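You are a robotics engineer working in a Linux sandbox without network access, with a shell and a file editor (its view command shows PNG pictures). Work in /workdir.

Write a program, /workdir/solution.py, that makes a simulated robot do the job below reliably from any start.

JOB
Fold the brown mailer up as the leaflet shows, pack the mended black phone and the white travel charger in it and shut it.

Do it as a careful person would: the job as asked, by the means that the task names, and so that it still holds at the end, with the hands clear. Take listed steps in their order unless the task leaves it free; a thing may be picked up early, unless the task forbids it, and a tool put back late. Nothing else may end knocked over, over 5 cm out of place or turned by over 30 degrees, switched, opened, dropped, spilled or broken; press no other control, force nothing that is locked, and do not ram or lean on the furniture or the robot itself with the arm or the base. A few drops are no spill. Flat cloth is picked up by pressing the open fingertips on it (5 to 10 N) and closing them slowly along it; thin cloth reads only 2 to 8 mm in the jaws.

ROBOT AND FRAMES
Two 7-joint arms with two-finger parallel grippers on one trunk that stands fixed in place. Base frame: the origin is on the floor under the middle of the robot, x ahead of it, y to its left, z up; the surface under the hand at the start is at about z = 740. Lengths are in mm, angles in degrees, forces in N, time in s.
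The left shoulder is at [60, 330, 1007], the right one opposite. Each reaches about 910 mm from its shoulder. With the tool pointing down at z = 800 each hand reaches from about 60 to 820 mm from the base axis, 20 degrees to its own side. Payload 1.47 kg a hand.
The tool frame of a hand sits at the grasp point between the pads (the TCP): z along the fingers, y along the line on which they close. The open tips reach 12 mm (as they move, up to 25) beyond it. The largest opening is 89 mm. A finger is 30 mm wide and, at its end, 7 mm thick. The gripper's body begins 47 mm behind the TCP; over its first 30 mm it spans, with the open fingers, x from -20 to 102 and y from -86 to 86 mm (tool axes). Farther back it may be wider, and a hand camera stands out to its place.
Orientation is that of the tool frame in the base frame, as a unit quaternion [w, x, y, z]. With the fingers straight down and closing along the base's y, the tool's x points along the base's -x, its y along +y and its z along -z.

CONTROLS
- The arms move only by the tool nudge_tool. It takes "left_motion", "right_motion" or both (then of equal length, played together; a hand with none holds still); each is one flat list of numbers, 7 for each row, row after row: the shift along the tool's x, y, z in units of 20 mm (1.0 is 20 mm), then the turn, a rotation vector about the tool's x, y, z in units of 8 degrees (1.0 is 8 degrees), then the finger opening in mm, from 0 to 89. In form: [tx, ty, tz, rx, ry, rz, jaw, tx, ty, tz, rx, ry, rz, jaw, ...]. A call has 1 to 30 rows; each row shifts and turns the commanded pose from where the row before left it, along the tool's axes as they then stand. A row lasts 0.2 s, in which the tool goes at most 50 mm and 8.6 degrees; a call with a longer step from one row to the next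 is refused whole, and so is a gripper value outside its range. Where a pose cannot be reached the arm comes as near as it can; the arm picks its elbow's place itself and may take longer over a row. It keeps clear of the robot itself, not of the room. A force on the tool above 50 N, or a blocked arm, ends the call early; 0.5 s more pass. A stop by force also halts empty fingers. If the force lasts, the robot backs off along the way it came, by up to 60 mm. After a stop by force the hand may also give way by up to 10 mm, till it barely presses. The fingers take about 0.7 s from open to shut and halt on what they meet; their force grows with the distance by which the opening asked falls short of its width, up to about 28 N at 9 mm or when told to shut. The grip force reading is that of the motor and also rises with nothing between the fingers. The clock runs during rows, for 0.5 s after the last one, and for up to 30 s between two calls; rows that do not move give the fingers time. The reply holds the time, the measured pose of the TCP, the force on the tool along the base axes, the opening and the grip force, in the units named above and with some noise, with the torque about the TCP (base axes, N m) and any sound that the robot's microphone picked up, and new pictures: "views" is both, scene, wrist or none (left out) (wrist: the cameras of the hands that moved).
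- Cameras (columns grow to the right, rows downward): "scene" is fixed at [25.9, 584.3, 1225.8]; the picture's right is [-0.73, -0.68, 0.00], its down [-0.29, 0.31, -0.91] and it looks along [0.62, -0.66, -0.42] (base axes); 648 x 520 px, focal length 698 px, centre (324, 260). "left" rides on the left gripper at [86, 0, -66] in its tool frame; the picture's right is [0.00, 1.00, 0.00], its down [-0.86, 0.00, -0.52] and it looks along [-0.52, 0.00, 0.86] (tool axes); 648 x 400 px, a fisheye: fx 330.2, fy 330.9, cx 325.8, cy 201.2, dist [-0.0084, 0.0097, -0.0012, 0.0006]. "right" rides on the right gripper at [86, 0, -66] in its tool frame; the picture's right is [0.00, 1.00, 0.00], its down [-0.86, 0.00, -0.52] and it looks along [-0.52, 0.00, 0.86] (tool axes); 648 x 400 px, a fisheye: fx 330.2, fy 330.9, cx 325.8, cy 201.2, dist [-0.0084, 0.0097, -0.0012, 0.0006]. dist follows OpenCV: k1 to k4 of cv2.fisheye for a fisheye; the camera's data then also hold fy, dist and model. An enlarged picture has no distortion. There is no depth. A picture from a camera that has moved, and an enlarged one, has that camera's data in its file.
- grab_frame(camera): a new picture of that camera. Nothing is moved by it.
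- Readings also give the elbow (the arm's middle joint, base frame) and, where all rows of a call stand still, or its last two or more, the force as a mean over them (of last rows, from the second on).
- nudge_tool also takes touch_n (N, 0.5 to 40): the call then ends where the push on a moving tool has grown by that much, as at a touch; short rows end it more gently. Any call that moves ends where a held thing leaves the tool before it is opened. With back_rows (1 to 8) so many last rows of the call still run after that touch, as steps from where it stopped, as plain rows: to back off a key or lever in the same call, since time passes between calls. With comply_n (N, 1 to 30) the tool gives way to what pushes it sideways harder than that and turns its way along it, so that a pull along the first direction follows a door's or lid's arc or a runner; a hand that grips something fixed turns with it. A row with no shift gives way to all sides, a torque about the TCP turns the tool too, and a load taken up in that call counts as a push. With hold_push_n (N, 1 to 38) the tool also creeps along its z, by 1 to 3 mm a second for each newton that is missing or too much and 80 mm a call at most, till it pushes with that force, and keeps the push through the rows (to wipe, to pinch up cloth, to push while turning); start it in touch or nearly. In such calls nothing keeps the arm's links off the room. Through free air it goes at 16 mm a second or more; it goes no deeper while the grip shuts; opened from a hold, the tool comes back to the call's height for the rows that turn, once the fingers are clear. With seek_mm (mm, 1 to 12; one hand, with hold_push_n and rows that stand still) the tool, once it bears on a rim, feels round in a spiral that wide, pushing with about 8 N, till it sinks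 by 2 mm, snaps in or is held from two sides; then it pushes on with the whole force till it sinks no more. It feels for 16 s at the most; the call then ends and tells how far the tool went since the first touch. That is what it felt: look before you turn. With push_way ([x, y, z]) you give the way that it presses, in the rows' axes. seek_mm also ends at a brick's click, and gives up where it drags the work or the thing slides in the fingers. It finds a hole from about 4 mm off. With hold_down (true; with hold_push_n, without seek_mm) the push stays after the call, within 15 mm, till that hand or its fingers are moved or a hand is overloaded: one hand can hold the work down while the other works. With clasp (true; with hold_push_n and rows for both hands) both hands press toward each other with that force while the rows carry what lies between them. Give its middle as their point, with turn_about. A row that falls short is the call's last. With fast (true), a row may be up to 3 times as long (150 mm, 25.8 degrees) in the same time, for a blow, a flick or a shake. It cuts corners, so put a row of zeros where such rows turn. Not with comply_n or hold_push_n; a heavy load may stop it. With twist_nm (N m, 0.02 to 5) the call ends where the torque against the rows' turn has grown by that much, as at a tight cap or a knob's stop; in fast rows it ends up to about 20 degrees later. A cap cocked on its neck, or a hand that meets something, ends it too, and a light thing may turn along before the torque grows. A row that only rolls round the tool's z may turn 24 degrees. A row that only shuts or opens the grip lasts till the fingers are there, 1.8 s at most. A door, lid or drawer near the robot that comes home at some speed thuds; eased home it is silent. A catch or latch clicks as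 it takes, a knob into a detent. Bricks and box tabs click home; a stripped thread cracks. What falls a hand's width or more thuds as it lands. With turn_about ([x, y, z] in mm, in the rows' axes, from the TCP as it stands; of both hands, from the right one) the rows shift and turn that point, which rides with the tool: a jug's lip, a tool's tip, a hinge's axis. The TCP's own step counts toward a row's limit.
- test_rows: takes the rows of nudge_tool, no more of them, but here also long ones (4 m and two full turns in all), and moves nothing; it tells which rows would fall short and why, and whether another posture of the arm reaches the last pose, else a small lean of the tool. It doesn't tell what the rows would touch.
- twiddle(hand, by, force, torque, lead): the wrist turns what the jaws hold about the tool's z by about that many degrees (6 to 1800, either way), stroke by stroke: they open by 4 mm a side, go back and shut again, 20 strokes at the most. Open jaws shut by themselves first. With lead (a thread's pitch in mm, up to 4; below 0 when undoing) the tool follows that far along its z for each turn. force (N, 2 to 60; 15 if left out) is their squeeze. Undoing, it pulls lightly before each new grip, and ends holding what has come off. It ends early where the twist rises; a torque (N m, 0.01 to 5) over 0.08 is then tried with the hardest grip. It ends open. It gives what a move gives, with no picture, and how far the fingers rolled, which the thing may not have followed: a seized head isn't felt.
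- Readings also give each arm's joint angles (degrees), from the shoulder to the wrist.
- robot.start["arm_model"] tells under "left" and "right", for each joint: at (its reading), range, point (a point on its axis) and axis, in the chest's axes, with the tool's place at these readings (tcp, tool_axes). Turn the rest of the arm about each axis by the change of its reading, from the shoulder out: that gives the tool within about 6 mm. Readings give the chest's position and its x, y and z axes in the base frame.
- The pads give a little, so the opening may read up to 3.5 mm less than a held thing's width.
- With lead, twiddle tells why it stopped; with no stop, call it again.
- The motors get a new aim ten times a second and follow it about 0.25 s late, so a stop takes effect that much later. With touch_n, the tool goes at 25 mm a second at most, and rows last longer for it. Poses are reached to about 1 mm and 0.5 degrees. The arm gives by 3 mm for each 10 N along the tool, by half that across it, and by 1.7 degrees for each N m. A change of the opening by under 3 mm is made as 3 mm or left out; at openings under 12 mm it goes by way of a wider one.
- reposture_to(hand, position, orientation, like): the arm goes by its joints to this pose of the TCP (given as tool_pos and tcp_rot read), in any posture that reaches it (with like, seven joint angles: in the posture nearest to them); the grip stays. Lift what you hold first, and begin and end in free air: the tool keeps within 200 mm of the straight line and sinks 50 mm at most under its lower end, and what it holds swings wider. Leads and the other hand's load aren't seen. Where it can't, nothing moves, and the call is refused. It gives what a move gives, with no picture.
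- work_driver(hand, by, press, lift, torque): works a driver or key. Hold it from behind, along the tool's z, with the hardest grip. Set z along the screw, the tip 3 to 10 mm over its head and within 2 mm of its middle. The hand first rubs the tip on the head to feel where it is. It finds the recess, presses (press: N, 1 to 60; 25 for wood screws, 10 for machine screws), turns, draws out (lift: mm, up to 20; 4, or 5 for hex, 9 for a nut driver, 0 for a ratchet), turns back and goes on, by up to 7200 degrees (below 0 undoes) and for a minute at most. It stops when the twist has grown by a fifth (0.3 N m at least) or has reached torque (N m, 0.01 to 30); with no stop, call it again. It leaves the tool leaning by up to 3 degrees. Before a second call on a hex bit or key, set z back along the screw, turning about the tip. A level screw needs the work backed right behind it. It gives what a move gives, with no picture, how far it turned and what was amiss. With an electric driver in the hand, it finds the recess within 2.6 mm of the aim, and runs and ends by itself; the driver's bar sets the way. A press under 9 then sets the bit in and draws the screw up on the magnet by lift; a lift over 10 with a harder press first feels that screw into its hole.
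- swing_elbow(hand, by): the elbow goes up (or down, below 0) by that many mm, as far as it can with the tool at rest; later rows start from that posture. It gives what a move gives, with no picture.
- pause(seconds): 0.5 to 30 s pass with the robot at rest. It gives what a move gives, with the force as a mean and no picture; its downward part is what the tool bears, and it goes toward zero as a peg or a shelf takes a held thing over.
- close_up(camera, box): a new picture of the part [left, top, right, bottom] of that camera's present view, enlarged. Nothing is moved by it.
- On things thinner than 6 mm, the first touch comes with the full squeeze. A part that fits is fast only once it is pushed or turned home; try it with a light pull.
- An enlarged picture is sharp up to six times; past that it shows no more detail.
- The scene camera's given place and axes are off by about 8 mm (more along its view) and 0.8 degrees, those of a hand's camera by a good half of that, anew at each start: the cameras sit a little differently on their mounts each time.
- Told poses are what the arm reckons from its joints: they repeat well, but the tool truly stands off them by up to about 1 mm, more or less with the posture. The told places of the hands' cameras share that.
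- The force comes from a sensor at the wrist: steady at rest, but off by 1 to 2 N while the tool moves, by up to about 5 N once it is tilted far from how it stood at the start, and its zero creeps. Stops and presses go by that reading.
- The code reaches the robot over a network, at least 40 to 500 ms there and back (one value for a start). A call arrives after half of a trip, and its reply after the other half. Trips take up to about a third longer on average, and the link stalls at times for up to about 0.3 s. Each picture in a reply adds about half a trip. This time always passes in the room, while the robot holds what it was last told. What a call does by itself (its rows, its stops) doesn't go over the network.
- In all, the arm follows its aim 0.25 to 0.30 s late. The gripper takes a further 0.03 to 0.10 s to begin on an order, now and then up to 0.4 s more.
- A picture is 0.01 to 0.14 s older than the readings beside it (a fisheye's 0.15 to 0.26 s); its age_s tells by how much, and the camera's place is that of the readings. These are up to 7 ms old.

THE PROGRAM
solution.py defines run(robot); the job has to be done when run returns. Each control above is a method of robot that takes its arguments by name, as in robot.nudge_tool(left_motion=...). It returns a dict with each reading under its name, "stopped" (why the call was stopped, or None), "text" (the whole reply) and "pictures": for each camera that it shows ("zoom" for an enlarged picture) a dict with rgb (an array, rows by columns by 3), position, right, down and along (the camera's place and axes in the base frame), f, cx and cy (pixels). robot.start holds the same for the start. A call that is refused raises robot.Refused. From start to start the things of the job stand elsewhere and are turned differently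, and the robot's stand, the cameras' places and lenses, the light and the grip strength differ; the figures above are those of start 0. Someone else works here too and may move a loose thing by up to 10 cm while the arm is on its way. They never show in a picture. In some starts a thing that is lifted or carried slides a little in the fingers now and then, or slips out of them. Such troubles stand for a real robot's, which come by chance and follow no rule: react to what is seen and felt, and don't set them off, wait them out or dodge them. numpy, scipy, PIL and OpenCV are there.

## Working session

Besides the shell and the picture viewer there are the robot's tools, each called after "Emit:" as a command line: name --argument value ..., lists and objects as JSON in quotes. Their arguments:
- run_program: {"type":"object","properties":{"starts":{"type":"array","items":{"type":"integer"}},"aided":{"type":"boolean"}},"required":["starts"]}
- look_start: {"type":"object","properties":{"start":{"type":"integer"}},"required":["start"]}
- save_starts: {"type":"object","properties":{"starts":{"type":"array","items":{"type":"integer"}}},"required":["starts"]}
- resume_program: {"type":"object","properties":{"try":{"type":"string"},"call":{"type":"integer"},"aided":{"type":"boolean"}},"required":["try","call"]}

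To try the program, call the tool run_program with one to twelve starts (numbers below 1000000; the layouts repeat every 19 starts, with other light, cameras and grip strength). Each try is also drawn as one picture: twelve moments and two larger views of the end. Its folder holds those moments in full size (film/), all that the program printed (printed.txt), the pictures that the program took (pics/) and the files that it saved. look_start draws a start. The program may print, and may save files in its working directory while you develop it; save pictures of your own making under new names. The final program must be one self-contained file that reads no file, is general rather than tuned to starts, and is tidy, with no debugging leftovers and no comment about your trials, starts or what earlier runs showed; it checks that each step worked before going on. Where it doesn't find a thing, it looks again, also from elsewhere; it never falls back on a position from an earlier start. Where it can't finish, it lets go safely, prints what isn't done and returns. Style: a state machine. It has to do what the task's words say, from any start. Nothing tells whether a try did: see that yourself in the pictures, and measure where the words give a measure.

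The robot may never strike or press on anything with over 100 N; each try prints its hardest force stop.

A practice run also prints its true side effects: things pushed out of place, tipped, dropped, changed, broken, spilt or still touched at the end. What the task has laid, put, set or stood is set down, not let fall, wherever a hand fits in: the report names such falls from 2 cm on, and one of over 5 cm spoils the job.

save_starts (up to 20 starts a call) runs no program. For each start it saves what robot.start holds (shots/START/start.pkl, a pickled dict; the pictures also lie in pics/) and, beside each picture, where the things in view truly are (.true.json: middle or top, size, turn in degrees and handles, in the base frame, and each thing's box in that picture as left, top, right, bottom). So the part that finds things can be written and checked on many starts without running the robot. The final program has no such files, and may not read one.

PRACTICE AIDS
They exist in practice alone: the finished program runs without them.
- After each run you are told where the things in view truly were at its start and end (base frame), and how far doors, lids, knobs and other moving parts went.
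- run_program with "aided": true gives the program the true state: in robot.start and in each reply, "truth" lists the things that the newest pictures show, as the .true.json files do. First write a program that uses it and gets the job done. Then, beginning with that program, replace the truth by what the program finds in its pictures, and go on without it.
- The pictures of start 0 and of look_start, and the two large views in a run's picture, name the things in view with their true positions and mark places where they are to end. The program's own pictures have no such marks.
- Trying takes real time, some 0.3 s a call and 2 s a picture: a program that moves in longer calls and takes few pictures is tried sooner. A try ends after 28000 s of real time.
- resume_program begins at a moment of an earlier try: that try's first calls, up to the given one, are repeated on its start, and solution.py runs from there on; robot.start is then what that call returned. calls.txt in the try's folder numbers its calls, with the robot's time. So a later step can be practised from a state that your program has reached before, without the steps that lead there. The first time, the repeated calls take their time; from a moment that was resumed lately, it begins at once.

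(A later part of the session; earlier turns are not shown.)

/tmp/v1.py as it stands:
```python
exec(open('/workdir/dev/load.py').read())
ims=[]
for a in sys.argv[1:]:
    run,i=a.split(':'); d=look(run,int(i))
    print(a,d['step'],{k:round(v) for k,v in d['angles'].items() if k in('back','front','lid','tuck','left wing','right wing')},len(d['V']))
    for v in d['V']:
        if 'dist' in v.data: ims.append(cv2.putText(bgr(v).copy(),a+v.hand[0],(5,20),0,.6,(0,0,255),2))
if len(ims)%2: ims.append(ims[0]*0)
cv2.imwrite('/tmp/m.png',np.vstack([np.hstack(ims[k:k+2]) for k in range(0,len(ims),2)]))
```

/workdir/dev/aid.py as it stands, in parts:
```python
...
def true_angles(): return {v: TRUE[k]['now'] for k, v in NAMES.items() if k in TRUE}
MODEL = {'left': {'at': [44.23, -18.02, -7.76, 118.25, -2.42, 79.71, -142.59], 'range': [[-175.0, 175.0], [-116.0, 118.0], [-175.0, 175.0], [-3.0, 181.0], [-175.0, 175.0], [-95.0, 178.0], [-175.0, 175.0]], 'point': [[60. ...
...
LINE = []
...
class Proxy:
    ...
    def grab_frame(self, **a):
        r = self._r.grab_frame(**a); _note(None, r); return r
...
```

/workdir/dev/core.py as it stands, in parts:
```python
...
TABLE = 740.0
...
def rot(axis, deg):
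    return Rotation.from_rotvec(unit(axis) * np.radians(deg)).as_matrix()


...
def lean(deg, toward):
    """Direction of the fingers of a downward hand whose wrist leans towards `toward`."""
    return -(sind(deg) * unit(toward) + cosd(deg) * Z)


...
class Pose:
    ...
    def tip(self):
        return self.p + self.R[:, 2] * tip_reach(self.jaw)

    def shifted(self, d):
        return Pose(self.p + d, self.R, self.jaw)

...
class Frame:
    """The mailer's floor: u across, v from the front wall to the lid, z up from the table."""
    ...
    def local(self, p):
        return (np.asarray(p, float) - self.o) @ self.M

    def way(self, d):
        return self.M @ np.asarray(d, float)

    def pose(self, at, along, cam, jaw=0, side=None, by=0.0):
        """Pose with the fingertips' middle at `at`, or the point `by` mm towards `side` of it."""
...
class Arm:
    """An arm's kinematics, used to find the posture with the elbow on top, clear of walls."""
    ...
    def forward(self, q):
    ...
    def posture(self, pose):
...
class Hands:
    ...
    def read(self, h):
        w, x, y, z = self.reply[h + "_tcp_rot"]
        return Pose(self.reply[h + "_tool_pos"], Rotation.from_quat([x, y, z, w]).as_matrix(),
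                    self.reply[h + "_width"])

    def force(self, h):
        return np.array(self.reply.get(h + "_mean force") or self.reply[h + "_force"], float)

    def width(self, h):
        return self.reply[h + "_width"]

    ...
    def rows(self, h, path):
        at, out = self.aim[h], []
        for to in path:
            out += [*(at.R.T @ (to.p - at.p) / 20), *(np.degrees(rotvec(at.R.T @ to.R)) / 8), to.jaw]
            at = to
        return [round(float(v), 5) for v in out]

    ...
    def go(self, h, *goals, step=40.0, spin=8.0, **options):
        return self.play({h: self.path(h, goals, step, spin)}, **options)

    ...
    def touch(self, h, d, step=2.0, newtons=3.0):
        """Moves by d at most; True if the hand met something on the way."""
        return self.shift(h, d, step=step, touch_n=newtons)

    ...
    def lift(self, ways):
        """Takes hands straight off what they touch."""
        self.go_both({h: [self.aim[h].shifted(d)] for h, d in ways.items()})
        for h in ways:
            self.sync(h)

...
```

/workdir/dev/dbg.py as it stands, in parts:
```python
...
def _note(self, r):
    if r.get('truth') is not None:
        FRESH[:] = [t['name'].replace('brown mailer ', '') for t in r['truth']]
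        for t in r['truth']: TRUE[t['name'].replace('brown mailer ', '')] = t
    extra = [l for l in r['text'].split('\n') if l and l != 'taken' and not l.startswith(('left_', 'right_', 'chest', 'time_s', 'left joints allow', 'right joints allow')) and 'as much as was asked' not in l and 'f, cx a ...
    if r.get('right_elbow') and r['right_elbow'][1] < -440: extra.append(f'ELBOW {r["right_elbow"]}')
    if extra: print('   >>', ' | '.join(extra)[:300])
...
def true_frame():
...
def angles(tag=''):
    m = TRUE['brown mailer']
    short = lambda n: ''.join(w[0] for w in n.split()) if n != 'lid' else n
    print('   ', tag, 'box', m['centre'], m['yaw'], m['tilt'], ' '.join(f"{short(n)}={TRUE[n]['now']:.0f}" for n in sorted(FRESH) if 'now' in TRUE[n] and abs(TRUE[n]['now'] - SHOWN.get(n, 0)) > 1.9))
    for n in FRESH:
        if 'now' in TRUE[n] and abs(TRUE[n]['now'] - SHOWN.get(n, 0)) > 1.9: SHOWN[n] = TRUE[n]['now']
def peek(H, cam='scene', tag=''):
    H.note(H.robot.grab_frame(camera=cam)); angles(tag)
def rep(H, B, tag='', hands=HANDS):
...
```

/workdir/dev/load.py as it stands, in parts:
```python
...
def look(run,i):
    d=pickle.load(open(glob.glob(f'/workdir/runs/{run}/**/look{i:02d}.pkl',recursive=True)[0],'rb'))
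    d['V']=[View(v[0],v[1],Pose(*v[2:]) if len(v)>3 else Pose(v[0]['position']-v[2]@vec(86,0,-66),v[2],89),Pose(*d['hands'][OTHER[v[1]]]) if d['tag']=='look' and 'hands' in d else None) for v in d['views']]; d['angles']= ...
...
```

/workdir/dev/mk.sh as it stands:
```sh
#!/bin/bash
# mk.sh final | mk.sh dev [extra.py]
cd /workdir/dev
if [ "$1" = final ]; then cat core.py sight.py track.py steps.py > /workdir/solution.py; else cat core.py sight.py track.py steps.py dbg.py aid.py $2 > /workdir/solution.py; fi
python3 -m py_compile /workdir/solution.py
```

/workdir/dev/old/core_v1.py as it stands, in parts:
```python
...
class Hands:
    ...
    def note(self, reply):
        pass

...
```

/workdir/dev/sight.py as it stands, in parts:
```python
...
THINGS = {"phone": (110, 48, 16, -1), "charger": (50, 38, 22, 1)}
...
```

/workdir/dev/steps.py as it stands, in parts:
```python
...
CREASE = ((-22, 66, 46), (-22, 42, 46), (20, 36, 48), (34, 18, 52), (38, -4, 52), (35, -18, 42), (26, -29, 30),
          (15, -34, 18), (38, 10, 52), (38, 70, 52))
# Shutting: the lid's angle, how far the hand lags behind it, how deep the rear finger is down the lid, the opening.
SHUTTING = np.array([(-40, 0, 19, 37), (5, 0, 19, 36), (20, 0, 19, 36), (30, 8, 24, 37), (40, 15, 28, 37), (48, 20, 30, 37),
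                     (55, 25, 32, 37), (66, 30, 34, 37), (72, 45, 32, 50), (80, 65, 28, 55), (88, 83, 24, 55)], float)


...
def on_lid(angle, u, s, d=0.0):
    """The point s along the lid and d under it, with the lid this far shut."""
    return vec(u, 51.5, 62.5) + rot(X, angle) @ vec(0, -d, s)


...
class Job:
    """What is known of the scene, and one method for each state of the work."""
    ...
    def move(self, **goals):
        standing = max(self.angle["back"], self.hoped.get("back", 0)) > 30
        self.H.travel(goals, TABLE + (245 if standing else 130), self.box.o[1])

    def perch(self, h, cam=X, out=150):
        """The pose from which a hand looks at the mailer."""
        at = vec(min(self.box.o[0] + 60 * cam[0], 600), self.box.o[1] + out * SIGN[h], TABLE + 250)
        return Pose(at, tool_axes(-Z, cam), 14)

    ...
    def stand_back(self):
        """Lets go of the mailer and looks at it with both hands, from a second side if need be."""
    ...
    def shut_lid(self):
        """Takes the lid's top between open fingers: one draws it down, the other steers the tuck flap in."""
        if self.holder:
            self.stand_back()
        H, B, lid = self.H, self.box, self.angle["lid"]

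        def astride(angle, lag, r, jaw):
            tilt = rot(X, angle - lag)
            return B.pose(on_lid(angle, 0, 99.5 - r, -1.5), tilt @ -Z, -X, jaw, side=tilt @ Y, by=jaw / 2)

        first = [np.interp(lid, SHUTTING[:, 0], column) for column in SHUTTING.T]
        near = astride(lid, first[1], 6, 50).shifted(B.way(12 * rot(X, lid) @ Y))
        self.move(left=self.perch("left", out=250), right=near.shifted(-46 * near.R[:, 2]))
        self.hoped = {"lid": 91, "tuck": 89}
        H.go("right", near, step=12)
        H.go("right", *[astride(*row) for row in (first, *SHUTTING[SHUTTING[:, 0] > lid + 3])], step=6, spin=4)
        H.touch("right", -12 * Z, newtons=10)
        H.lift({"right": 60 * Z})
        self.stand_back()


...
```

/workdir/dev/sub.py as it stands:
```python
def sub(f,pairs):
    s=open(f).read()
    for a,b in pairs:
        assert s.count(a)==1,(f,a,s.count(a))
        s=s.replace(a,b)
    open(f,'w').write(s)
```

```bash
cd /workdir/runs/041_start36; sed 's/| hardest press of base, trunk or arm so far: 102 N | stops so far: 2//' printed.txt | grep -v '>> hardest press of base, trunk or arm so far: 102 N | stops so far: 2$' | cut -c1-250 | tail -n +14
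```

```text
   >> heard: click
454 right_wall: L14q10 tuck=27(61) | L15q10 | L16q6 rw=90
[555] TROUBLE | l tip[149.6 -55.6 224. ] F[-0.  0.  0.] w14.0 | r tip[-263.7 -239.4   13.6] F[ 0.  -0.4 -0.1] w78.1
526 pack_phone: L17q9 tuck=27(70)
pack_phone: the fingers missed the phone
555 recover: L19q9 tuck=27(70)
   >> stopped in row 8 (right hand): the held thing left the tool; the commanded pose is now the measured one
[579] TROUBLE | l tip[150.6 -56.4 225.2] F[0. 0. 0.] w14.0 | r tip[-255.3  -35.8   18.7] F[ 0.  -0.6 -0.3] w0.0
563 pack_phone: 
pack_phone: stopped in row 8 (right hand): the held thing left the tool; the commanded pose is now the measured one
579 recover: L21q10 tuck=27(70)
586 pack_phone: L23q11 tuck=27(70) | L24q9 tuck=27(56)
622 pack_charger: L26q9 tuck=27(56) | L27q9 tuck=27(56)
   >> the right forearm leant on something, up to 116 N | hardest press of base, trunk or arm so far: 102 N | stops so far: 1 | stopped in row 2 (right hand): the arm was blocked (forearm on something outside); the commanded pose is now the measured 
[685] TROUBLE | l tip[ 62.4  63.7 118.5] F[0.3 0.5 0.1] w2.9 | r tip[-146.8  100.9  236.2] F[ 0.2 -0.4 -0.1] w14.4
662 right_wing: L28q8 tuck=27(56)
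right_wing: stopped in row 2 (right hand): the arm was blocked (forearm on something outside); the commanded pose is now the measured one
   >> hardest press of base, trunk or arm so far: 102 N | stops so far: 1
   >> hardest press of base, trunk or arm so far: 102 N | stops so far: 1
   >> hardest press of base, trunk or arm so far: 102 N | stops so far: 1
   >> hardest press of base, trunk or arm so far: 102 N | stops so far: 1
   >> hardest press of base, trunk or arm so far: 102 N | stops so far: 1
   >> hardest press of base, trunk or arm so far: 102 N | stops so far: 1
685 recover: L29q9 tuck=27(56)
   >> hardest press of base, trunk or arm so far: 102 N | stops so far: 1
   >> hardest press of base, trunk or arm so far: 102 N | stops so far: 1
   >> hardest press of base, trunk or arm so far: 102 N | stops so far: 1
   >> hardest press of base, trunk or arm so far: 102 N | stops so far: 1
   >> hardest press of base, trunk or arm so far: 102 N | stops so far: 1
   >> hardest press of base, trunk or arm so far: 102 N | stops so far: 1
   >> hardest press of base, trunk or arm so far: 102 N | stops so far: 1
   >> the right forearm leant on something, up to 109 N  | stopped in row 4 (right hand): the arm was blocked (forearm on something outside); the commanded pose is now the measured one
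[722] TROUBLE | l tip[ 60.5  62.8 118.9] F[-0.1 -0.2  0.2] w2.9 | r tip[-149.7  101.4  240.3] F[ 0.2  0.  -0.1] w46.4
699 right_wing: L30q8 tuck=27(56)
right_wing: stopped in row 4 (right hand): the arm was blocked (forearm on something outside); the commanded pose is now the measured one
722 recover: L31q9 tuck=27(56)
736 right_wing: L32q8 tuck=27(56) | L33q9 rw=90 tuck=27(56)
774 tuck_flap: L34q11 tuck=90
799 left_wing: L35q10 | L36q12 | L37q11 lw=91
849 shut_lid: L38q11 | L39q10 moved[11.  0.] lid=51 tuck=89
893 shut_lid: L40q8 moved[-8.  1.] lid=51 tuck=73
922 shut_lid: L41q8 moved[-6.  1.] lid=52 tuck=71
950 shut_lid: L42q9 moved[-7.  2.] lid=52 tuck=74
978 shut_lid: L43q9 moved[-8.  1.] lid=52 tuck=73
Not done: shut lid, and the steps after it.
```

View /workdir/runs/041_start36/film.png

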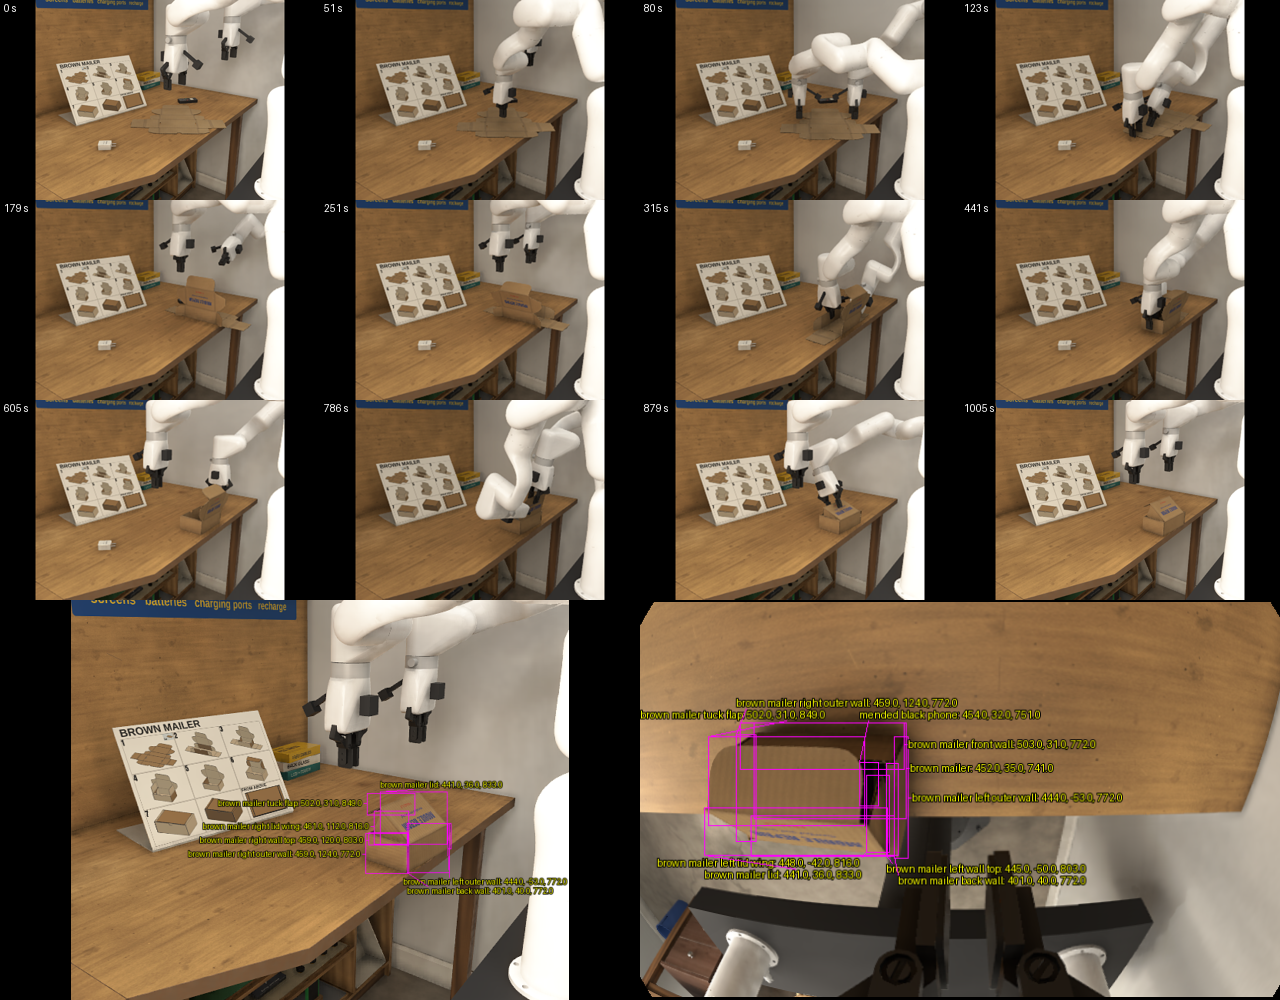

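```bash
cd /workdir/runs/041_start36; head -14 printed.txt | cut -c1-200; cd /workdir/dev; python3 /tmp/v1.py 041_start36:38 041_start36:39 041_start36:13 041_start36:12; python3 - <<'E'
exec(open('/workdir/dev/load.py').read())
for i in (9,10,11,12,13,14,15,16,17,24,37,38,39,40):
    d=look('041_start36',i); T=d['truth']; print(i,d['step'],d['B'].o[:2].round(1),round(d['B'].yaw,1),'est',d['guess'][0][:2].round(1),round(d['guess'][1],1),{k:(round(d['angles'][k]),round(d['est'][k])) for k in ('back','lid','tuck','left wing','right wing') if k in d['fresh']},[ (k[:6],d['B'].local(T[k]['centre']).round(),T[k]['yaw']) for k in T if 'phone' in k or 'charger' in k] if i>36 else '')
E
```

```text
   edge 396 [567.3  75.8] 216 [array([ 699., -237.]), array([660., 438.])]
0 survey: 
24 drag_blank: L1q-6/20 moved[-47.  12.]
44 drag_blank: L2q4/21 moved[-26.   6.]
62 turn_blank: L3q19 moved[-8.  0.]
105 raise_tuck: L4q18 tuck=27
135 back_wall: L5q15 back=90 lid=-11 lbe=-31 rbe=-31
182 front_wall: L6q12 moved[5. 7.] front=86 lfe=-12 rfe=-14 tuck=27(72)
252 place_box: L7q14 tuck=27(72) | L8q13
286 right_ears: L9q10 rbe=87 rfe=88 tuck=27(72)
333 left_ears: L10q14 tuck=27(72) | L11q16 tuck=27(72) | L12q13 lbe=88 lfe=89 tuck=27(72)
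   >> heard: click
404 left_wall: L13q8 lw=90
   >> heard: click
041_start36:38 shut_lid {'back': 90, 'front': 90, 'lid': -12, 'tuck': 89, 'left wing': 90, 'right wing': 90} 2
041_start36:39 shut_lid {'back': 91, 'front': 89, 'lid': 50, 'tuck': 88, 'left wing': 90, 'right wing': 90} 2
041_start36:13 left_wall {'back': 88, 'front': 90, 'lid': -12, 'tuck': 72, 'left wing': 1, 'right wing': 1} 1
041_start36:12 left_ears {'back': 89, 'front': 90, 'lid': -10, 'tuck': 72, 'left wing': 1, 'right wing': 1} 1
9 right_ears [471.4  29.2] 90.1 est [472.  30.] 90 {'back': (91, 91), 'lid': (-10, -8), 'tuck': (72, 27), 'left wing': (0, 0), 'right wing': (1, 0)} 
10 left_ears [471.5  29.2] 90.0 est [471.6  30. ] 89.5 {'lid': (-10, -6), 'tuck': (72, 27), 'left wing': (0, 0), 'right wing': (1, 0)} 
11 left_ears [471.6  29.8] 89.8 est [471.6  30. ] 89.5 {'back': (90, 89), 'lid': (-10, -6), 'tuck': (72, 27), 'right wing': (1, 0)} 
12 left_ears [471.4  29.6] 89.3 est [471.6  30. ] 89.5 {'back': (89, 89), 'lid': (-10, -7), 'tuck': (72, 27), 'right wing': (1, 0)} 
13 left_wall [471.4  29.4] 89.3 est [471.6  30. ] 89.5 {'back': (88, 90), 'lid': (-12, -12), 'right wing': (1, 0)} 
14 right_wall [470.7  29.4] 89.0 est [471.9  30. ] 89.1 {'lid': (-12, -14), 'tuck': (61, 27), 'left wing': (1, 0), 'right wing': (1, 0)} 
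15 right_wall [471.8  29.4] 89.2 est [471.9  30. ] 89.1 {'back': (88, 90), 'lid': (-12, -3), 'left wing': (1, 0)} 
16 right_wall [471.2  32. ] 88.9 est [471.9  30. ] 89.1 {'back': (89, 90)} 
17 pack_phone [471.   31.7] 88.9 est [472.3  32.6] 88.4 {'lid': (-12, -14), 'tuck': (70, 27), 'left wing': (1, 0), 'right wing': (1, 0)} 
24 pack_phone [469.  33.] 86.0 est [469.3  34.1] 85.7 {'lid': (-13, -14), 'tuck': (56, 27), 'left wing': (1, 0), 'right wing': (1, 0)} 
37 left_wing [469.4  30.2] 85.0 est [469.3  30.7] 85.1 {'back': (90, 90)} [('mended', array([-3., -4., 11.]), 175.0), ('white ', array([-15.,  -2.,  30.]), 173.0)]
38 shut_lid [469.3  30. ] 85.1 est [470.   31.1] 84.7 {'lid': (-12, -14), 'tuck': (89, 90), 'left wing': (90, 91), 'right wing': (90, 90)} [('mended', array([-3., -4., 11.]), 175.0), ('white ', array([-15.,  -2.,  30.]), 173.0)]
39 shut_lid [479.7  30.3] 84.2 est [480.9  31.1] 84.2 {'lid': (50, 51), 'tuck': (88, 89), 'left wing': (90, 91), 'right wing': (90, 90)} [('mended', array([-3., -4., 11.]), 175.0), ('white ', array([-14.,  -1.,  30.]), 173.0)]
40 shut_lid [471.3  31.3] 84.2 est [473.1  32.2] 84.2 {'lid': (50, 51), 'tuck': (71, 73), 'left wing': (90, 91), 'right wing': (90, 90)} [('mended', array([-2., -3., 11.]), 175.0), ('white ', array([-14.,  -0.,  30.]), 173.0)]
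```

View /tmp/m.png

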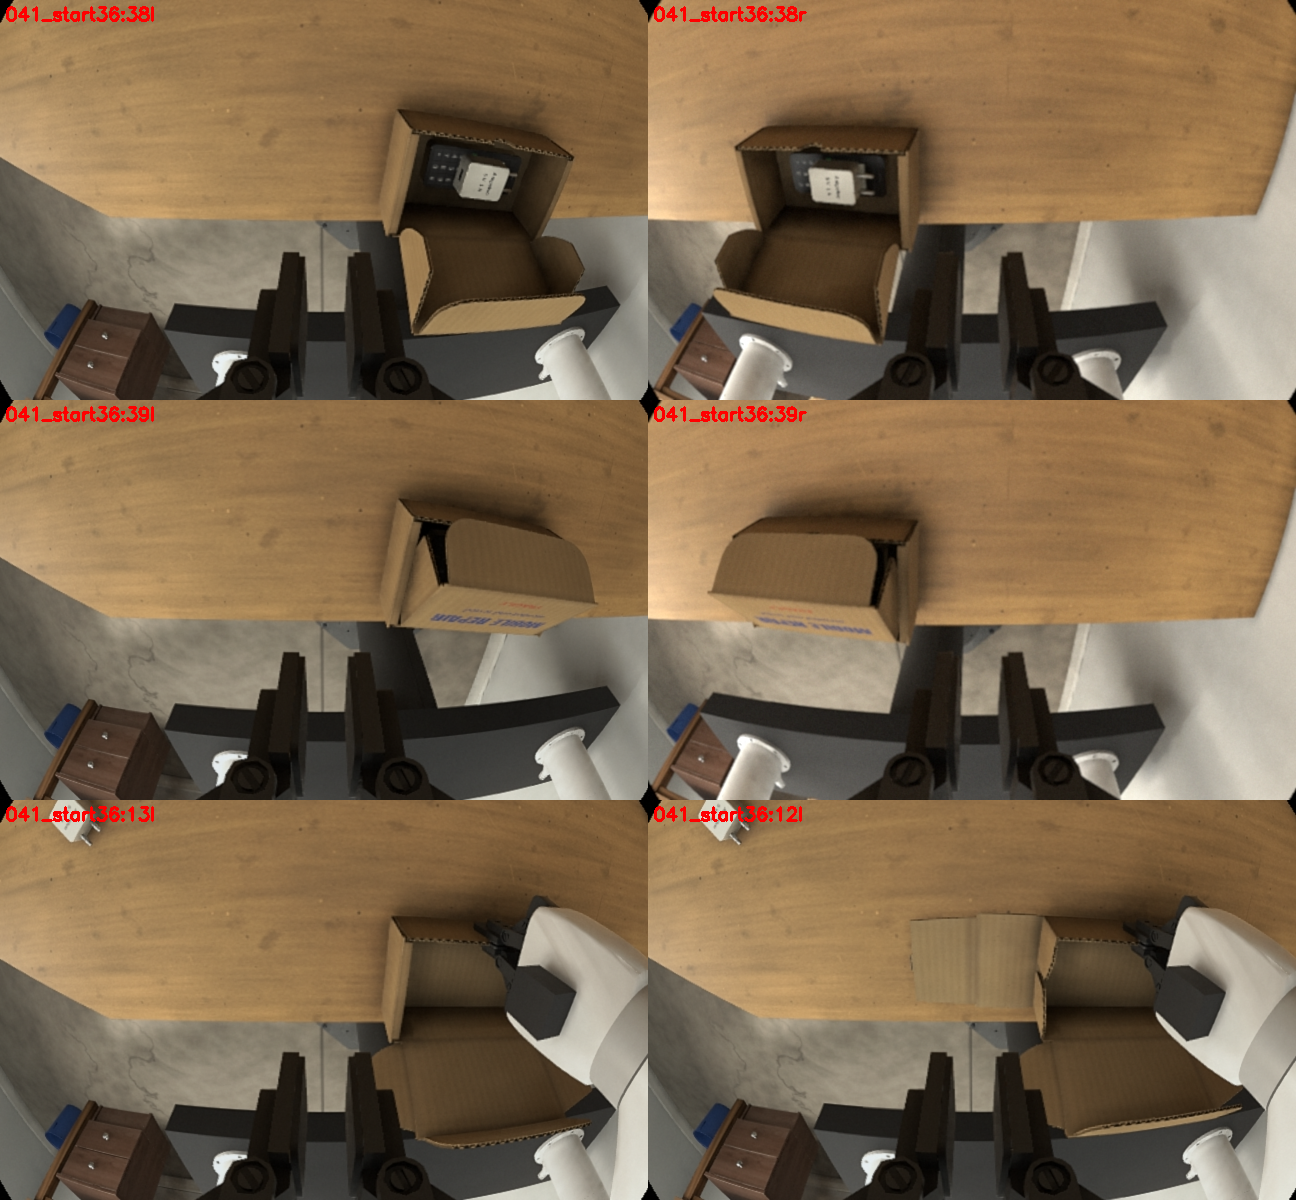

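```bash
cd /workdir/dev; awk '$2>845 && $2<895' /workdir/runs/041_start36/calls.txt | tr '\n' ';'; echo; awk '$2>655 && $2<690' /workdir/runs/041_start36/calls.txt | tr '\n' ';'; echo; cat > /tmp/k1.py <<'E'
exec(open('/workdir/dev/load.py').read()); exec(open('/workdir/dev/steps.py').read())
st=pickle.load(open('/workdir/shots/17/start.pkl','rb')); A=Arm(st,'right')
F=Frame((470,30,740),90,-1); L=rot(X,-12)
for tilt in (75,60,45):
  for k in (0,4,7):
    ahead,out,jaw=CREASE[k]
    P=F.pose(on_lid(-12,77,46)+L@(X*out-Y*(ahead-jaw/2)),L@lean(tilt,X),L@Z,jaw)
    for Q in ([P.shifted(Z*(985-P.tip[2]))] if k==0 else [])+[P]:
        q=A.posture(Q); p,R,pts,ax=A.forward(q); print(tilt,k,Q.p.round(),q.round(),'err',np.linalg.norm(p-Q.p).round(1),'elbow',pts[3].round(),'wrist',pts[4].round())
E
python3 /tmp/k1.py
```

```text
398 847.8 s reposture_to;399 849.1 s nudge_tool;400 849.4 s grab_frame;401 852.7 s nudge_tool;402 854.8 s nudge_tool;403 857.7 s nudge_tool;404 860.3 s reposture_to;405 861.7 s nudge_tool;406 861.9 s grab_frame;407 862.2 s grab_frame;408 864.8 s nudge_tool;409 867.9 s reposture_to;410 870.6 s nudge_tool;411 872.1 s nudge_tool;412 878.9 s nudge_tool;413 881.0 s nudge_tool;414 882.9 s nudge_tool;415 884.8 s nudge_tool;416 887.7 s nudge_tool;417 891.2 s reposture_to;418 893.1 s nudge_tool;419 893.3 s grab_frame;420 893.5 s grab_frame;
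312 656.7 s nudge_tool;313 658.2 s nudge_tool;314 660.8 s reposture_to;315 662.5 s nudge_tool;316 662.7 s grab_frame;317 663.0 s grab_frame;318 665.6 s nudge_tool;319 669.8 s reposture_to;320 671.6 s nudge_tool;321 673.3 s nudge_tool;322 674.8 s nudge_tool;323 675.0 s grab_frame;324 676.8 s nudge_tool;325 681.1 s reposture_to;326 685.2 s nudge_tool;327 686.5 s nudge_tool;328 687.9 s nudge_tool;329 689.4 s nudge_tool;
75 0 [ 364. -135.  991.] [  -6.  -20.    0.  157.   77.   82. -148.] err 0.0 elbow [   7. -324. 1300.] wrist [ 298. -357. 1106.]
75 0 [ 364. -135.  844.] [  -5.   10.    0.  154.   84.   76. -174.] err 0.0 elbow [ 164. -339. 1286.] wrist [ 330. -354.  977.]
75 4 [419. -65. 856.] [   8.   15.    0.  144.   95.   72. -170.] err 0.0 elbow [ 184. -312. 1277.] wrist [ 379. -284.  986.]
75 7 [413. -37. 855.] [  13.   15.    0.  144.  100.   70. -171.] err 0.0 elbow [ 182. -301. 1277.] wrist [ 373. -256.  986.]
60 0 [ 362. -133.  996.] [   2.  -32.    0.  157.   70.   67. -132.] err 0.0 elbow [ -52. -335. 1283.] wrist [ 273. -321. 1149.]
60 0 [ 362. -133.  850.] [   5.   -5.    0.  159.   86.   59. -164.] err 0.0 elbow [  87. -328. 1303.] wrist [ 304. -310. 1028.]
60 4 [418. -62. 861.] [  17.    4.    0.  147.   95.   53. -159.] err 0.0 elbow [ 128. -309. 1296.] wrist [ 354. -241. 1036.]
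60 7 [412. -35. 861.] [  22.    4.    0.  146.   99.   51. -160.] err 0.0 elbow [ 128. -302. 1295.] wrist [ 348. -213. 1036.]
45 0 [ 361. -129. 1001.] [  14.  -38.    0.  156.   54.   53. -112.] err 0.0 elbow [ -77. -363. 1269.] wrist [ 252. -284. 1177.]
45 0 [ 361. -129.  854.] [  18.  -15.    0.  162.   83.   39. -147.] err 0.0 elbow [  35. -338. 1304.] wrist [ 276. -259. 1061.]
45 4 [417. -59. 865.] [  28.   -3.    0.  147.   87.   34. -143.] err 0.0 elbow [  95. -312. 1302.] wrist [ 328. -190. 1069.]
45 7 [411. -31. 866.] [  33.   -1.    0.  145.   91.   31. -143.] err 0.0 elbow [  99. -305. 1301.] wrist [ 321. -163. 1069.]
```

```bash
cd /workdir/dev; python3 - <<'E'
from sub import sub
sub('dbg.py',[("and 'as much as was asked' not in l","and not l.startswith('hardest press') and 'as much as was asked' not in l"),
("def peek(H, cam='scene', tag=''):\n    H.note(H.robot.grab_frame(camera=cam)); angles(tag)","def peek(H, cam='scene', tag=''):\n    _note(None, H.robot.grab_frame(camera=cam)); angles(tag)")])
E
cat > mkres.py <<'E'
# mkres.py run look -> python text that rebuilds the Job's state after that look
import sys,pickle,numpy as np
d=pickle.load(open(f'/workdir/runs/{sys.argv[1]}/look{int(sys.argv[2]):02d}.pkl','rb'))
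T=d['truth']; things={n:[(t['centre'],t['yaw']) for k,t in T.items() if n in k][0] for n in ('phone','charger')}
print(f'''
def resumed(robot, packed=("phone", "charger"), holder=None, holds=None):
    robot.start["arm_model"] = MODEL; robot.start.setdefault("chest position", [0, 0, 1007])
    _note(None, robot.start); J = Job(Proxy(robot))
    J.box = Frame({[float(x) for x in d['guess'][0]]}, {float(d['guess'][1])}); J.angle = { {k:float(v) for k,v in d['est'].items()} }
    J.edge = {float(d['edge'])}; J.packed = set(packed); J.holder, J.holds = holder, holds
    J.sight.mount = {{h: np.array(m) for h, m in { {h:[float(x) for x in m] for h,m in d['mount'].items()} }.items()}}
    J.things = {{n: (Frame((*c[:2], TABLE), y + (90 if n == "phone" else 90)), THINGS[n][1]) for n, (c, y) in {things}.items()}}
    return J
''')
E
python3 mkres.py 041_start36 38 > /tmp/res.py; cat > /tmp/x2.py <<'E'
def run(robot):
    J = resumed(robot); self = J
    H, B, lid = self.H, self.box, self.angle["lid"]
    def astride(angle, lag, r, jaw):
        tilt = rot(X, angle - lag)
        return B.pose(on_lid(angle, 0, 99.5 - r, -1.5), tilt @ -Z, -X, jaw, side=tilt @ Y, by=jaw / 2)
    def show(tag):
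        _note(None, robot.grab_frame(camera='left')); T = true_angles(); F = true_frame()
        print(tag, 'lid', T['lid'], 'tuck', T['tuck'], 'wings', T['left wing'], T['right wing'], 'box', B.local(F.o)[:2], 'tip', B.local(H.read('right').tip), 'F', H.force('right') @ B.M, H.width('right'))
    first = [np.interp(lid, SHUTTING[:, 0], column) for column in SHUTTING.T]
    near = astride(lid, first[1], 6, 50).shifted(B.way(12 * rot(X, lid) @ Y))
    self.move(left=self.perch("left", out=250), right=near.shifted(-46 * near.R[:, 2]))
    H.go("right", near, step=12); show('near')
    for row in (first, *SHUTTING[SHUTTING[:, 0] > lid + 3]):
        H.go("right", astride(*row), step=6, spin=4); show(str(row[0]))
    H.touch("right", -12 * Z, newtons=10); show('press')
    H.lift({"right": 60 * Z}); show('lift')
E
cat /tmp/res.py /tmp/x2.py > /tmp/extra.py; ./mk.sh dev /tmp/extra.py
```

```text
(no output)
```

Emit:
resume_program --try "041_start36" --call 407 --aided true

```text
start 36: the program ran to its end; ended at 893 s after 31 calls; force stops 0; side effects: pressed on wallx- with the arm or base; picture: runs/042_start36/film.png
truly, at the start (base frame, mm): brown mailer middle [567.0, 75.0, 741.0], turned -144.0 degrees; mended black phone middle [704.0, -238.0, 748.0], turned 140.0 degrees; brown mailer inside top [569.0, 72.0, 743.0], turned -144.0 degrees; white travel charger middle [652.0, 436.0, 751.0], turned 131.0 degrees; brown mailer front wall middle [519.0, 141.0, 741.0], turned to 0.0 degrees (shut 90.0, open 0.0); brown mailer left front ear middle [606.0, 203.0, 741.0], turned to -0.0 degrees (shut 90.0, open 0.0); brown mailer right front ear middle [432.0, 77.0, 741.0], turned to -0.0 degrees (shut 90.0, open 0.0); brown mailer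 left outer wall middle [663.0, 145.0, 741.0], turned to -0.0 degrees (shut 90.0, open 0.0); brown mailer right inner wall middle [416.0, -34.0, 741.0], turned to -0.0 degrees (shut 90.0, open 0.0); brown mailer right back ear middle [527.0, -53.0, 741.0], turned to 0.0 degrees (shut 90.0, open 0.0); brown mailer left wall top middle [690.0, 165.0, 741.0], turned to -0.0 degrees (shut 90.0, open 0.0); brown mailer right wall top middle [443.0, -15.0, 741.0], turned to -0.0 degrees (shut 90.0, open 0.0); brown mailer right lid wing middle [582.0, -115.0, 741.0], turned to 0.0 degrees (shut 90.0, open 0.0); brown mailer right outer wall middle [470.0, 5.0, 741.0], turned to -0.0 degrees (shut 90.0, open 0.0); brown mailer left inner wall middle [717.0, 184.0, 741.0], turned to -0.0 degrees (shut 90.0, open 0.0); brown mailer back wall middle [615.0, 9.0, 741.0], turned to -0.0 degrees (shut 90.0, open 0.0)
truly, at the end (base frame, mm): brown mailer middle [479.0, 30.0, 741.0], turned 84.0 degrees; brown mailer lid middle [479.0, 30.0, 801.0], turned to 90.5 degrees (shut 90.0, open 0.0); brown mailer tuck flap middle [528.0, 24.0, 773.0], turned to 89.2 degrees (shut 90.0, open 0.0); brown mailer front wall middle [531.0, 24.0, 772.0], turned to 89.2 degrees (shut 90.0, open 0.0); brown mailer left wall top middle [470.0, -55.0, 803.0], turned to 85.2 degrees (shut 90.0, open 0.0); brown mailer right wall top middle [488.0, 114.0, 803.0], turned to 88.1 degrees (shut 90.0, open 0.0); brown mailer left lid wing middle [470.0, -47.0, 779.0], turned to 89.7 degrees (shut 90.0, open 0.0); brown mailer right lid wing middle [487.0, 106.0, 779.0], turned to 90.0 degrees (shut 90.0, open 0.0); brown mailer left front ear middle [499.0, -58.0, 771.0], turned to 89.4 degrees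 (shut 90.0, open 0.0); brown mailer left inner wall middle [470.0, -51.0, 773.0], turned to 94.1 degrees (shut 90.0, open 0.0); brown mailer right inner wall middle [488.0, 111.0, 773.0], turned to 91.2 degrees (shut 90.0, open 0.0); brown mailer back wall middle [429.0, 35.0, 772.0], turned to 91.2 degrees (shut 90.0, open 0.0); brown mailer left outer wall middle [470.0, -58.0, 772.0], turned to 89.6 degrees (shut 90.0, open 0.0); brown mailer right outer wall middle [489.0, 118.0, 772.0], turned to 89.5 degrees (shut 90.0, open 0.0)
truly, parts that move: brown mailer front wall turns from 90 (shut) to 0 (open) degrees: 0 at the start, 0 to 147 on the way, 89.2 at the end; brown mailer left front ear turns from 90 (shut) to 0 (open) degrees: -0 at the start, -27.9 to 154.6 on the way, 89.4 at the end; brown mailer right front ear turns from 90 (shut) to 0 (open) degrees: -0 at the start, -27.9 to 154.3 on the way, 89.4 at the end; brown mailer left outer wall turns from 90 (shut) to 0 (open) degrees: -0 at the start, -0.1 to 90.2 on the way, 89.6 at the end; brown mailer right inner wall turns from 90 (shut) to 0 (open) degrees: -0 at the start, -0.1 to 103.5 on the way, 91.2 at the end; brown mailer right back ear turns from 90 (shut) to 0 (open) degrees: 0 at the start, -56.2 to 152.2 on the way, 89.5 at the end; brown mailer left wall top turns from 90 (shut) to 0 (open) degrees: -0 at the start, -0 to 98.9 on the way, 85.2 at the end; brown mailer right wall top turns from 90 (shut) to 0 (open) degrees: -0 at the start, -0.1 to 98.5 on the way, 88.1 at the end
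   >> stops so far: 2
   >> stops so far: 2
   >> stops so far: 2
   >> stops so far: 2
near lid -12.0 tuck 101.2 wings 90.1 89.8 box [-1.   0.8] tip [ -0.8  61.8 156.1] F [-0.5 -0.   0.8] 50.0
   >> stops so far: 2
-13.600000000000001 lid -9.7 tuck 120.2 wings 90.1 89.8 box [-1.   0.8] tip [ -0.6  52.9 144.6] F [-0.2 -0.3  1. ] 36.0
   >> stops so far: 2
5.0 lid 2.8 tuck 122.0 wings 90.1 89.8 box [-1.4 -0.5] tip [ -1.3  28.1 140.5] F [-0.9  0.5  0.6] 36.7
   >> stops so far: 2
20.0 lid 17.0 tuck 122.8 wings 90.1 89.8 box [-1.7 -1.8] tip [ -1.    7.7 132.6] F [-1.3  0.7  1.3] 36.4
   >> stops so far: 2
30.0 lid 26.4 tuck 121.1 wings 90.1 89.8 box [-0.9 -2.1] tip [ -0.4  -2.8 123.3] F [-0.3  0.7  3.3] 37.1
   >> stops so far: 2
40.0 lid 36.3 tuck 120.7 wings 90.1 89.8 box [-0.9 -2.1] tip [ -1.  -11.3 112.3] F [ 0.1 -0.2  3.7] 37.1
   >> stops so far: 2
48.0 lid 44.5 tuck 120.9 wings 90.1 89.8 box [-0.9 -2.1] tip [ -0.9 -16.7 102.7] F [ 0.2 -1.2  4. ] 36.7
   >> stops so far: 2
55.0 lid 51.3 tuck 120.0 wings 90.1 89.8 box [-0.9 -2.1] tip [ -1.  -20.4  95.1] F [ 0.5 -1.6  3.4] 36.7
   >> stops so far: 2
66.0 lid 63.4 tuck 119.0 wings 90.1 89.8 box [-1.1 -0.4] tip [ -1.4 -23.8  80.7] F [-0.7 -0.6  2.3] 36.7
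   >> stops so far: 2
72.0 lid 68.7 tuck 104.2 wings 90.1 89.8 box [-1.5 -2.8] tip [ -1.6 -34.8  73.9] F [0.5 0.1 1.5] 50.0
   >> stops so far: 2
80.0 lid 77.0 tuck 100.3 wings 90.1 89.8 box [-1.1 -6.8] tip [ -1.2 -45.7  69.4] F [-0.1 -0.2  1.8] 55.1
   >> stops so far: 2
88.0 lid 86.0 tuck 93.5 wings 90.1 89.8 box [-0.6 -9.1] tip [ -0.4 -51.3  64.4] F [0.7 1.  1.8] 55.1
   >> stops so far: 2
press lid 91.4 tuck 89.0 wings 90.0 89.7 box [-0.6 -9.1] tip [ -1.  -52.3  58. ] F [-1.2  2.3 10.5] 56.5
   >> stops so far: 2
lift lid 90.5 tuck 89.2 wings 90.0 89.7 box [-0.6 -9.1] tip [ -1.4 -52.6 111.7] F [-0.5 -0.2 -0.4] 54.7
```

```bash
cd /workdir/dev; python3 - <<'E'
from sub import sub
sub('dbg.py',[("not l.startswith('hardest press')","not l.startswith(('hardest press', 'stops so far'))")])
sub('steps.py',[
('''SHUTTING = np.array([(-40, 0, 19, 37), (5, 0, 19, 36), (20, 0, 19, 36), (30, 8, 24, 37), (40, 15, 28, 37), (48, 20, 30, 37),
                     (55, 25, 32, 37), (66, 30, 34, 37), (72, 45, 32, 50), (80, 65, 28, 55), (88, 83, 24, 55)], float)
''','''SHUTTING = np.array([(-40, 0, 19, 37), (5, 0, 19, 36), (20, 0, 19, 36), (30, 8, 24, 37), (40, 15, 28, 37), (48, 20, 30, 37),
                     (55, 25, 32, 36), (68, 32, 34, 36), (73, 46, 32, 50), (80, 65, 28, 55), (88, 83, 24, 55)], float)
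'''),
('''        H.go("right", *[astride(*row) for row in (first, *SHUTTING[SHUTTING[:, 0] > lid + 3])], step=6, spin=4)
''','''        rows = SHUTTING[SHUTTING[:, 0] > lid + 3]
        # The hand comes to rest with the tuck flap's edge inside the front wall before the fingers free it.
        for part in ([first], rows[rows[:, 0] < 70], rows[rows[:, 0] > 70]):
            if len(part):
                H.go("right", *[astride(*row) for row in part], step=6, spin=4)
'''),
])
E
cat > /tmp/x2.py <<'E'
def run(robot):
    J = resumed(robot); self = J
    H, B, lid = self.H, self.box, self.angle["lid"]
    def astride(angle, lag, r, jaw):
        tilt = rot(X, angle - lag)
        return B.pose(on_lid(angle, 0, 99.5 - r, -1.5), tilt @ -Z, -X, jaw, side=tilt @ Y, by=jaw / 2)
    def show(tag):
        _note(None, robot.grab_frame(camera='left')); T = true_angles(); F = true_frame()
        print(tag, 'lid', T['lid'], 'tuck', T['tuck'], 'box', J.box.local(F.o)[:2], 'tip', J.box.local(H.read('right').tip), 'F', H.force('right') @ B.M, H.width('right'))
    first = [np.interp(lid, SHUTTING[:, 0], column) for column in SHUTTING.T]
    near = astride(lid, first[1], 6, 50).shifted(B.way(12 * rot(X, lid) @ Y))
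    self.move(left=self.perch("left", out=250), right=near.shifted(-46 * near.R[:, 2]))
    H.go("right", near, step=12)
    H.go("right", *[astride(*row) for row in (first, *SHUTTING[1:6], (55, 25, 32, 60), *SHUTTING[8:])], step=6, spin=4); show('bad')
    H.touch("right", -12 * Z, newtons=10); show('press')
    H.lift({"right": 60 * Z})
    J.hoped = {"lid": 91, "tuck": 89}; J.stand_back(); print(LINE); LINE.clear()
    go = H.go
    def traced(h, *a, **k):
        r = go(h, *a, **k); show('go'); return r
    H.go = traced
    for _ in range(2):
        if J.angle['lid'] < 85: J.shut_lid()
E
cat /tmp/res.py /tmp/x2.py > /tmp/extra.py; ./mk.sh dev /tmp/extra.py
```

```text
(no output)
```

Emit:
resume_program --try "041_start36" --call 407 --aided true

```text
start 36: the program ran to its end; ended at 893 s after 16 calls; force stops 0; side effects: pressed on wallx- with the arm or base; picture: runs/043_start36/film.png
truly, at the start (base frame, mm): brown mailer middle [567.0, 75.0, 741.0], turned -144.0 degrees; mended black phone middle [704.0, -238.0, 748.0], turned 140.0 degrees; brown mailer inside top [569.0, 72.0, 743.0], turned -144.0 degrees; white travel charger middle [652.0, 436.0, 751.0], turned 131.0 degrees; brown mailer front wall middle [519.0, 141.0, 741.0], turned to 0.0 degrees (shut 90.0, open 0.0); brown mailer left front ear middle [606.0, 203.0, 741.0], turned to -0.0 degrees (shut 90.0, open 0.0); brown mailer right front ear middle [432.0, 77.0, 741.0], turned to -0.0 degrees (shut 90.0, open 0.0); brown mailer left outer wall middle [663.0, 145.0, 741.0], turned to -0.0 degrees (shut 90.0, open 0.0); brown mailer right inner wall middle [416.0, -34.0, 741.0], turned to -0.0 degrees (shut 90.0, open 0.0); brown mailer right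 back ear middle [527.0, -53.0, 741.0], turned to 0.0 degrees (shut 90.0, open 0.0); brown mailer left wall top middle [690.0, 165.0, 741.0], turned to -0.0 degrees (shut 90.0, open 0.0); brown mailer right wall top middle [443.0, -15.0, 741.0], turned to -0.0 degrees (shut 90.0, open 0.0); brown mailer right lid wing middle [582.0, -115.0, 741.0], turned to 0.0 degrees (shut 90.0, open 0.0); brown mailer right outer wall middle [470.0, 5.0, 741.0], turned to -0.0 degrees (shut 90.0, open 0.0); brown mailer left inner wall middle [717.0, 184.0, 741.0], turned to -0.0 degrees (shut 90.0, open 0.0); brown mailer back wall middle [615.0, 9.0, 741.0], turned to -0.0 degrees (shut 90.0, open 0.0)
truly, at the end (base frame, mm): brown mailer middle [448.0, 31.0, 741.0], turned 85.0 degrees; mended black phone middle [455.0, 28.0, 751.0], turned 175.0 degrees; brown mailer inside top [444.0, 31.0, 743.0], turned 85.0 degrees; white travel charger middle [452.0, 16.0, 770.0], turned 173.0 degrees; brown mailer tuck flap middle [501.0, 26.0, 875.0], turned to 11.8 degrees (shut 90.0, open 0.0); brown mailer right lid wing middle [458.0, 107.0, 815.0], turned to 90.1 degrees (shut 90.0, open 0.0); brown mailer left lid wing middle [444.0, -46.0, 815.0], turned to 89.8 degrees (shut 90.0, open 0.0); brown mailer right wall top middle [456.0, 116.0, 803.0], turned to 87.8 degrees (shut 90.0, open 0.0); brown mailer left wall top middle [440.0, -54.0, 803.0], turned to 85.0 degrees (shut 90.0, open 0.0); brown mailer lid middle [437.0, 32.0, 833.0], turned to 51.5 degrees (shut 90.0, open 0.0); brown mailer right outer wall middle [456.0, 119.0, 772.0], turned to 89.5 degrees (shut 90.0, open 0.0); brown mailer right inner wall middle [455.0, 112.0, 773.0], turned to 91.5 degrees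 (shut 90.0, open 0.0); brown mailer left outer wall middle [440.0, -57.0, 772.0], turned to 89.6 degrees (shut 90.0, open 0.0); brown mailer left inner wall middle [440.0, -50.0, 773.0], turned to 94.3 degrees (shut 90.0, open 0.0); brown mailer front wall middle [499.0, 26.0, 772.0], turned to 90.0 degrees (shut 90.0, open 0.0); brown mailer back wall middle [397.0, 36.0, 772.0], turned to 91.1 degrees (shut 90.0, open 0.0)
truly, parts that move: brown mailer front wall turns from 90 (shut) to 0 (open) degrees: 0 at the start, 0 to 90 on the way, 90 at the end; brown mailer left front ear turns from 90 (shut) to 0 (open) degrees: -0 at the start, -0 to -0 on the way, -0 at the end; brown mailer right front ear turns from 90 (shut) to 0 (open) degrees: -0 at the start, -0 to -0 on the way, -0 at the end; brown mailer left outer wall turns from 90 (shut) to 0 (open) degrees: -0 at the start, -0 to 89.6 on the way, 89.6 at the end; brown mailer right inner wall turns from 90 (shut) to 0 (open) degrees: -0 at the start, -0 to 91.5 on the way, 91.5 at the end; brown mailer right back ear turns from 90 (shut) to 0 (open) degrees: 0 at the start, 0 to 0 on the way, 0 at the end; brown mailer left wall top turns from 90 (shut) to 0 (open) degrees: -0 at the start, -0 to 85.2 on the way, 85 at the end; brown mailer right wall top turns from 90 (shut) to 0 (open) degrees: -0 at the start, -0 to 88.2 on the way, 87.8 at the end
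   >> stopped in row 6 (right hand): the held thing left the tool; the commanded pose is now the measured one
bad lid 86.9 tuck -16.1 box [-1.9 21.7] tip [  0.2 -51.1  64.6] F [-0.4 -0.8  1.8] 54.0
press lid 88.3 tuck -16.1 box [-2.1 21.9] tip [  0.  -51.6  62.4] F [-0.4 -0.2  1.8] 54.4
['L0q-2/3 moved[-21.   1.] lid=90(52) tuck=88(12)']
```

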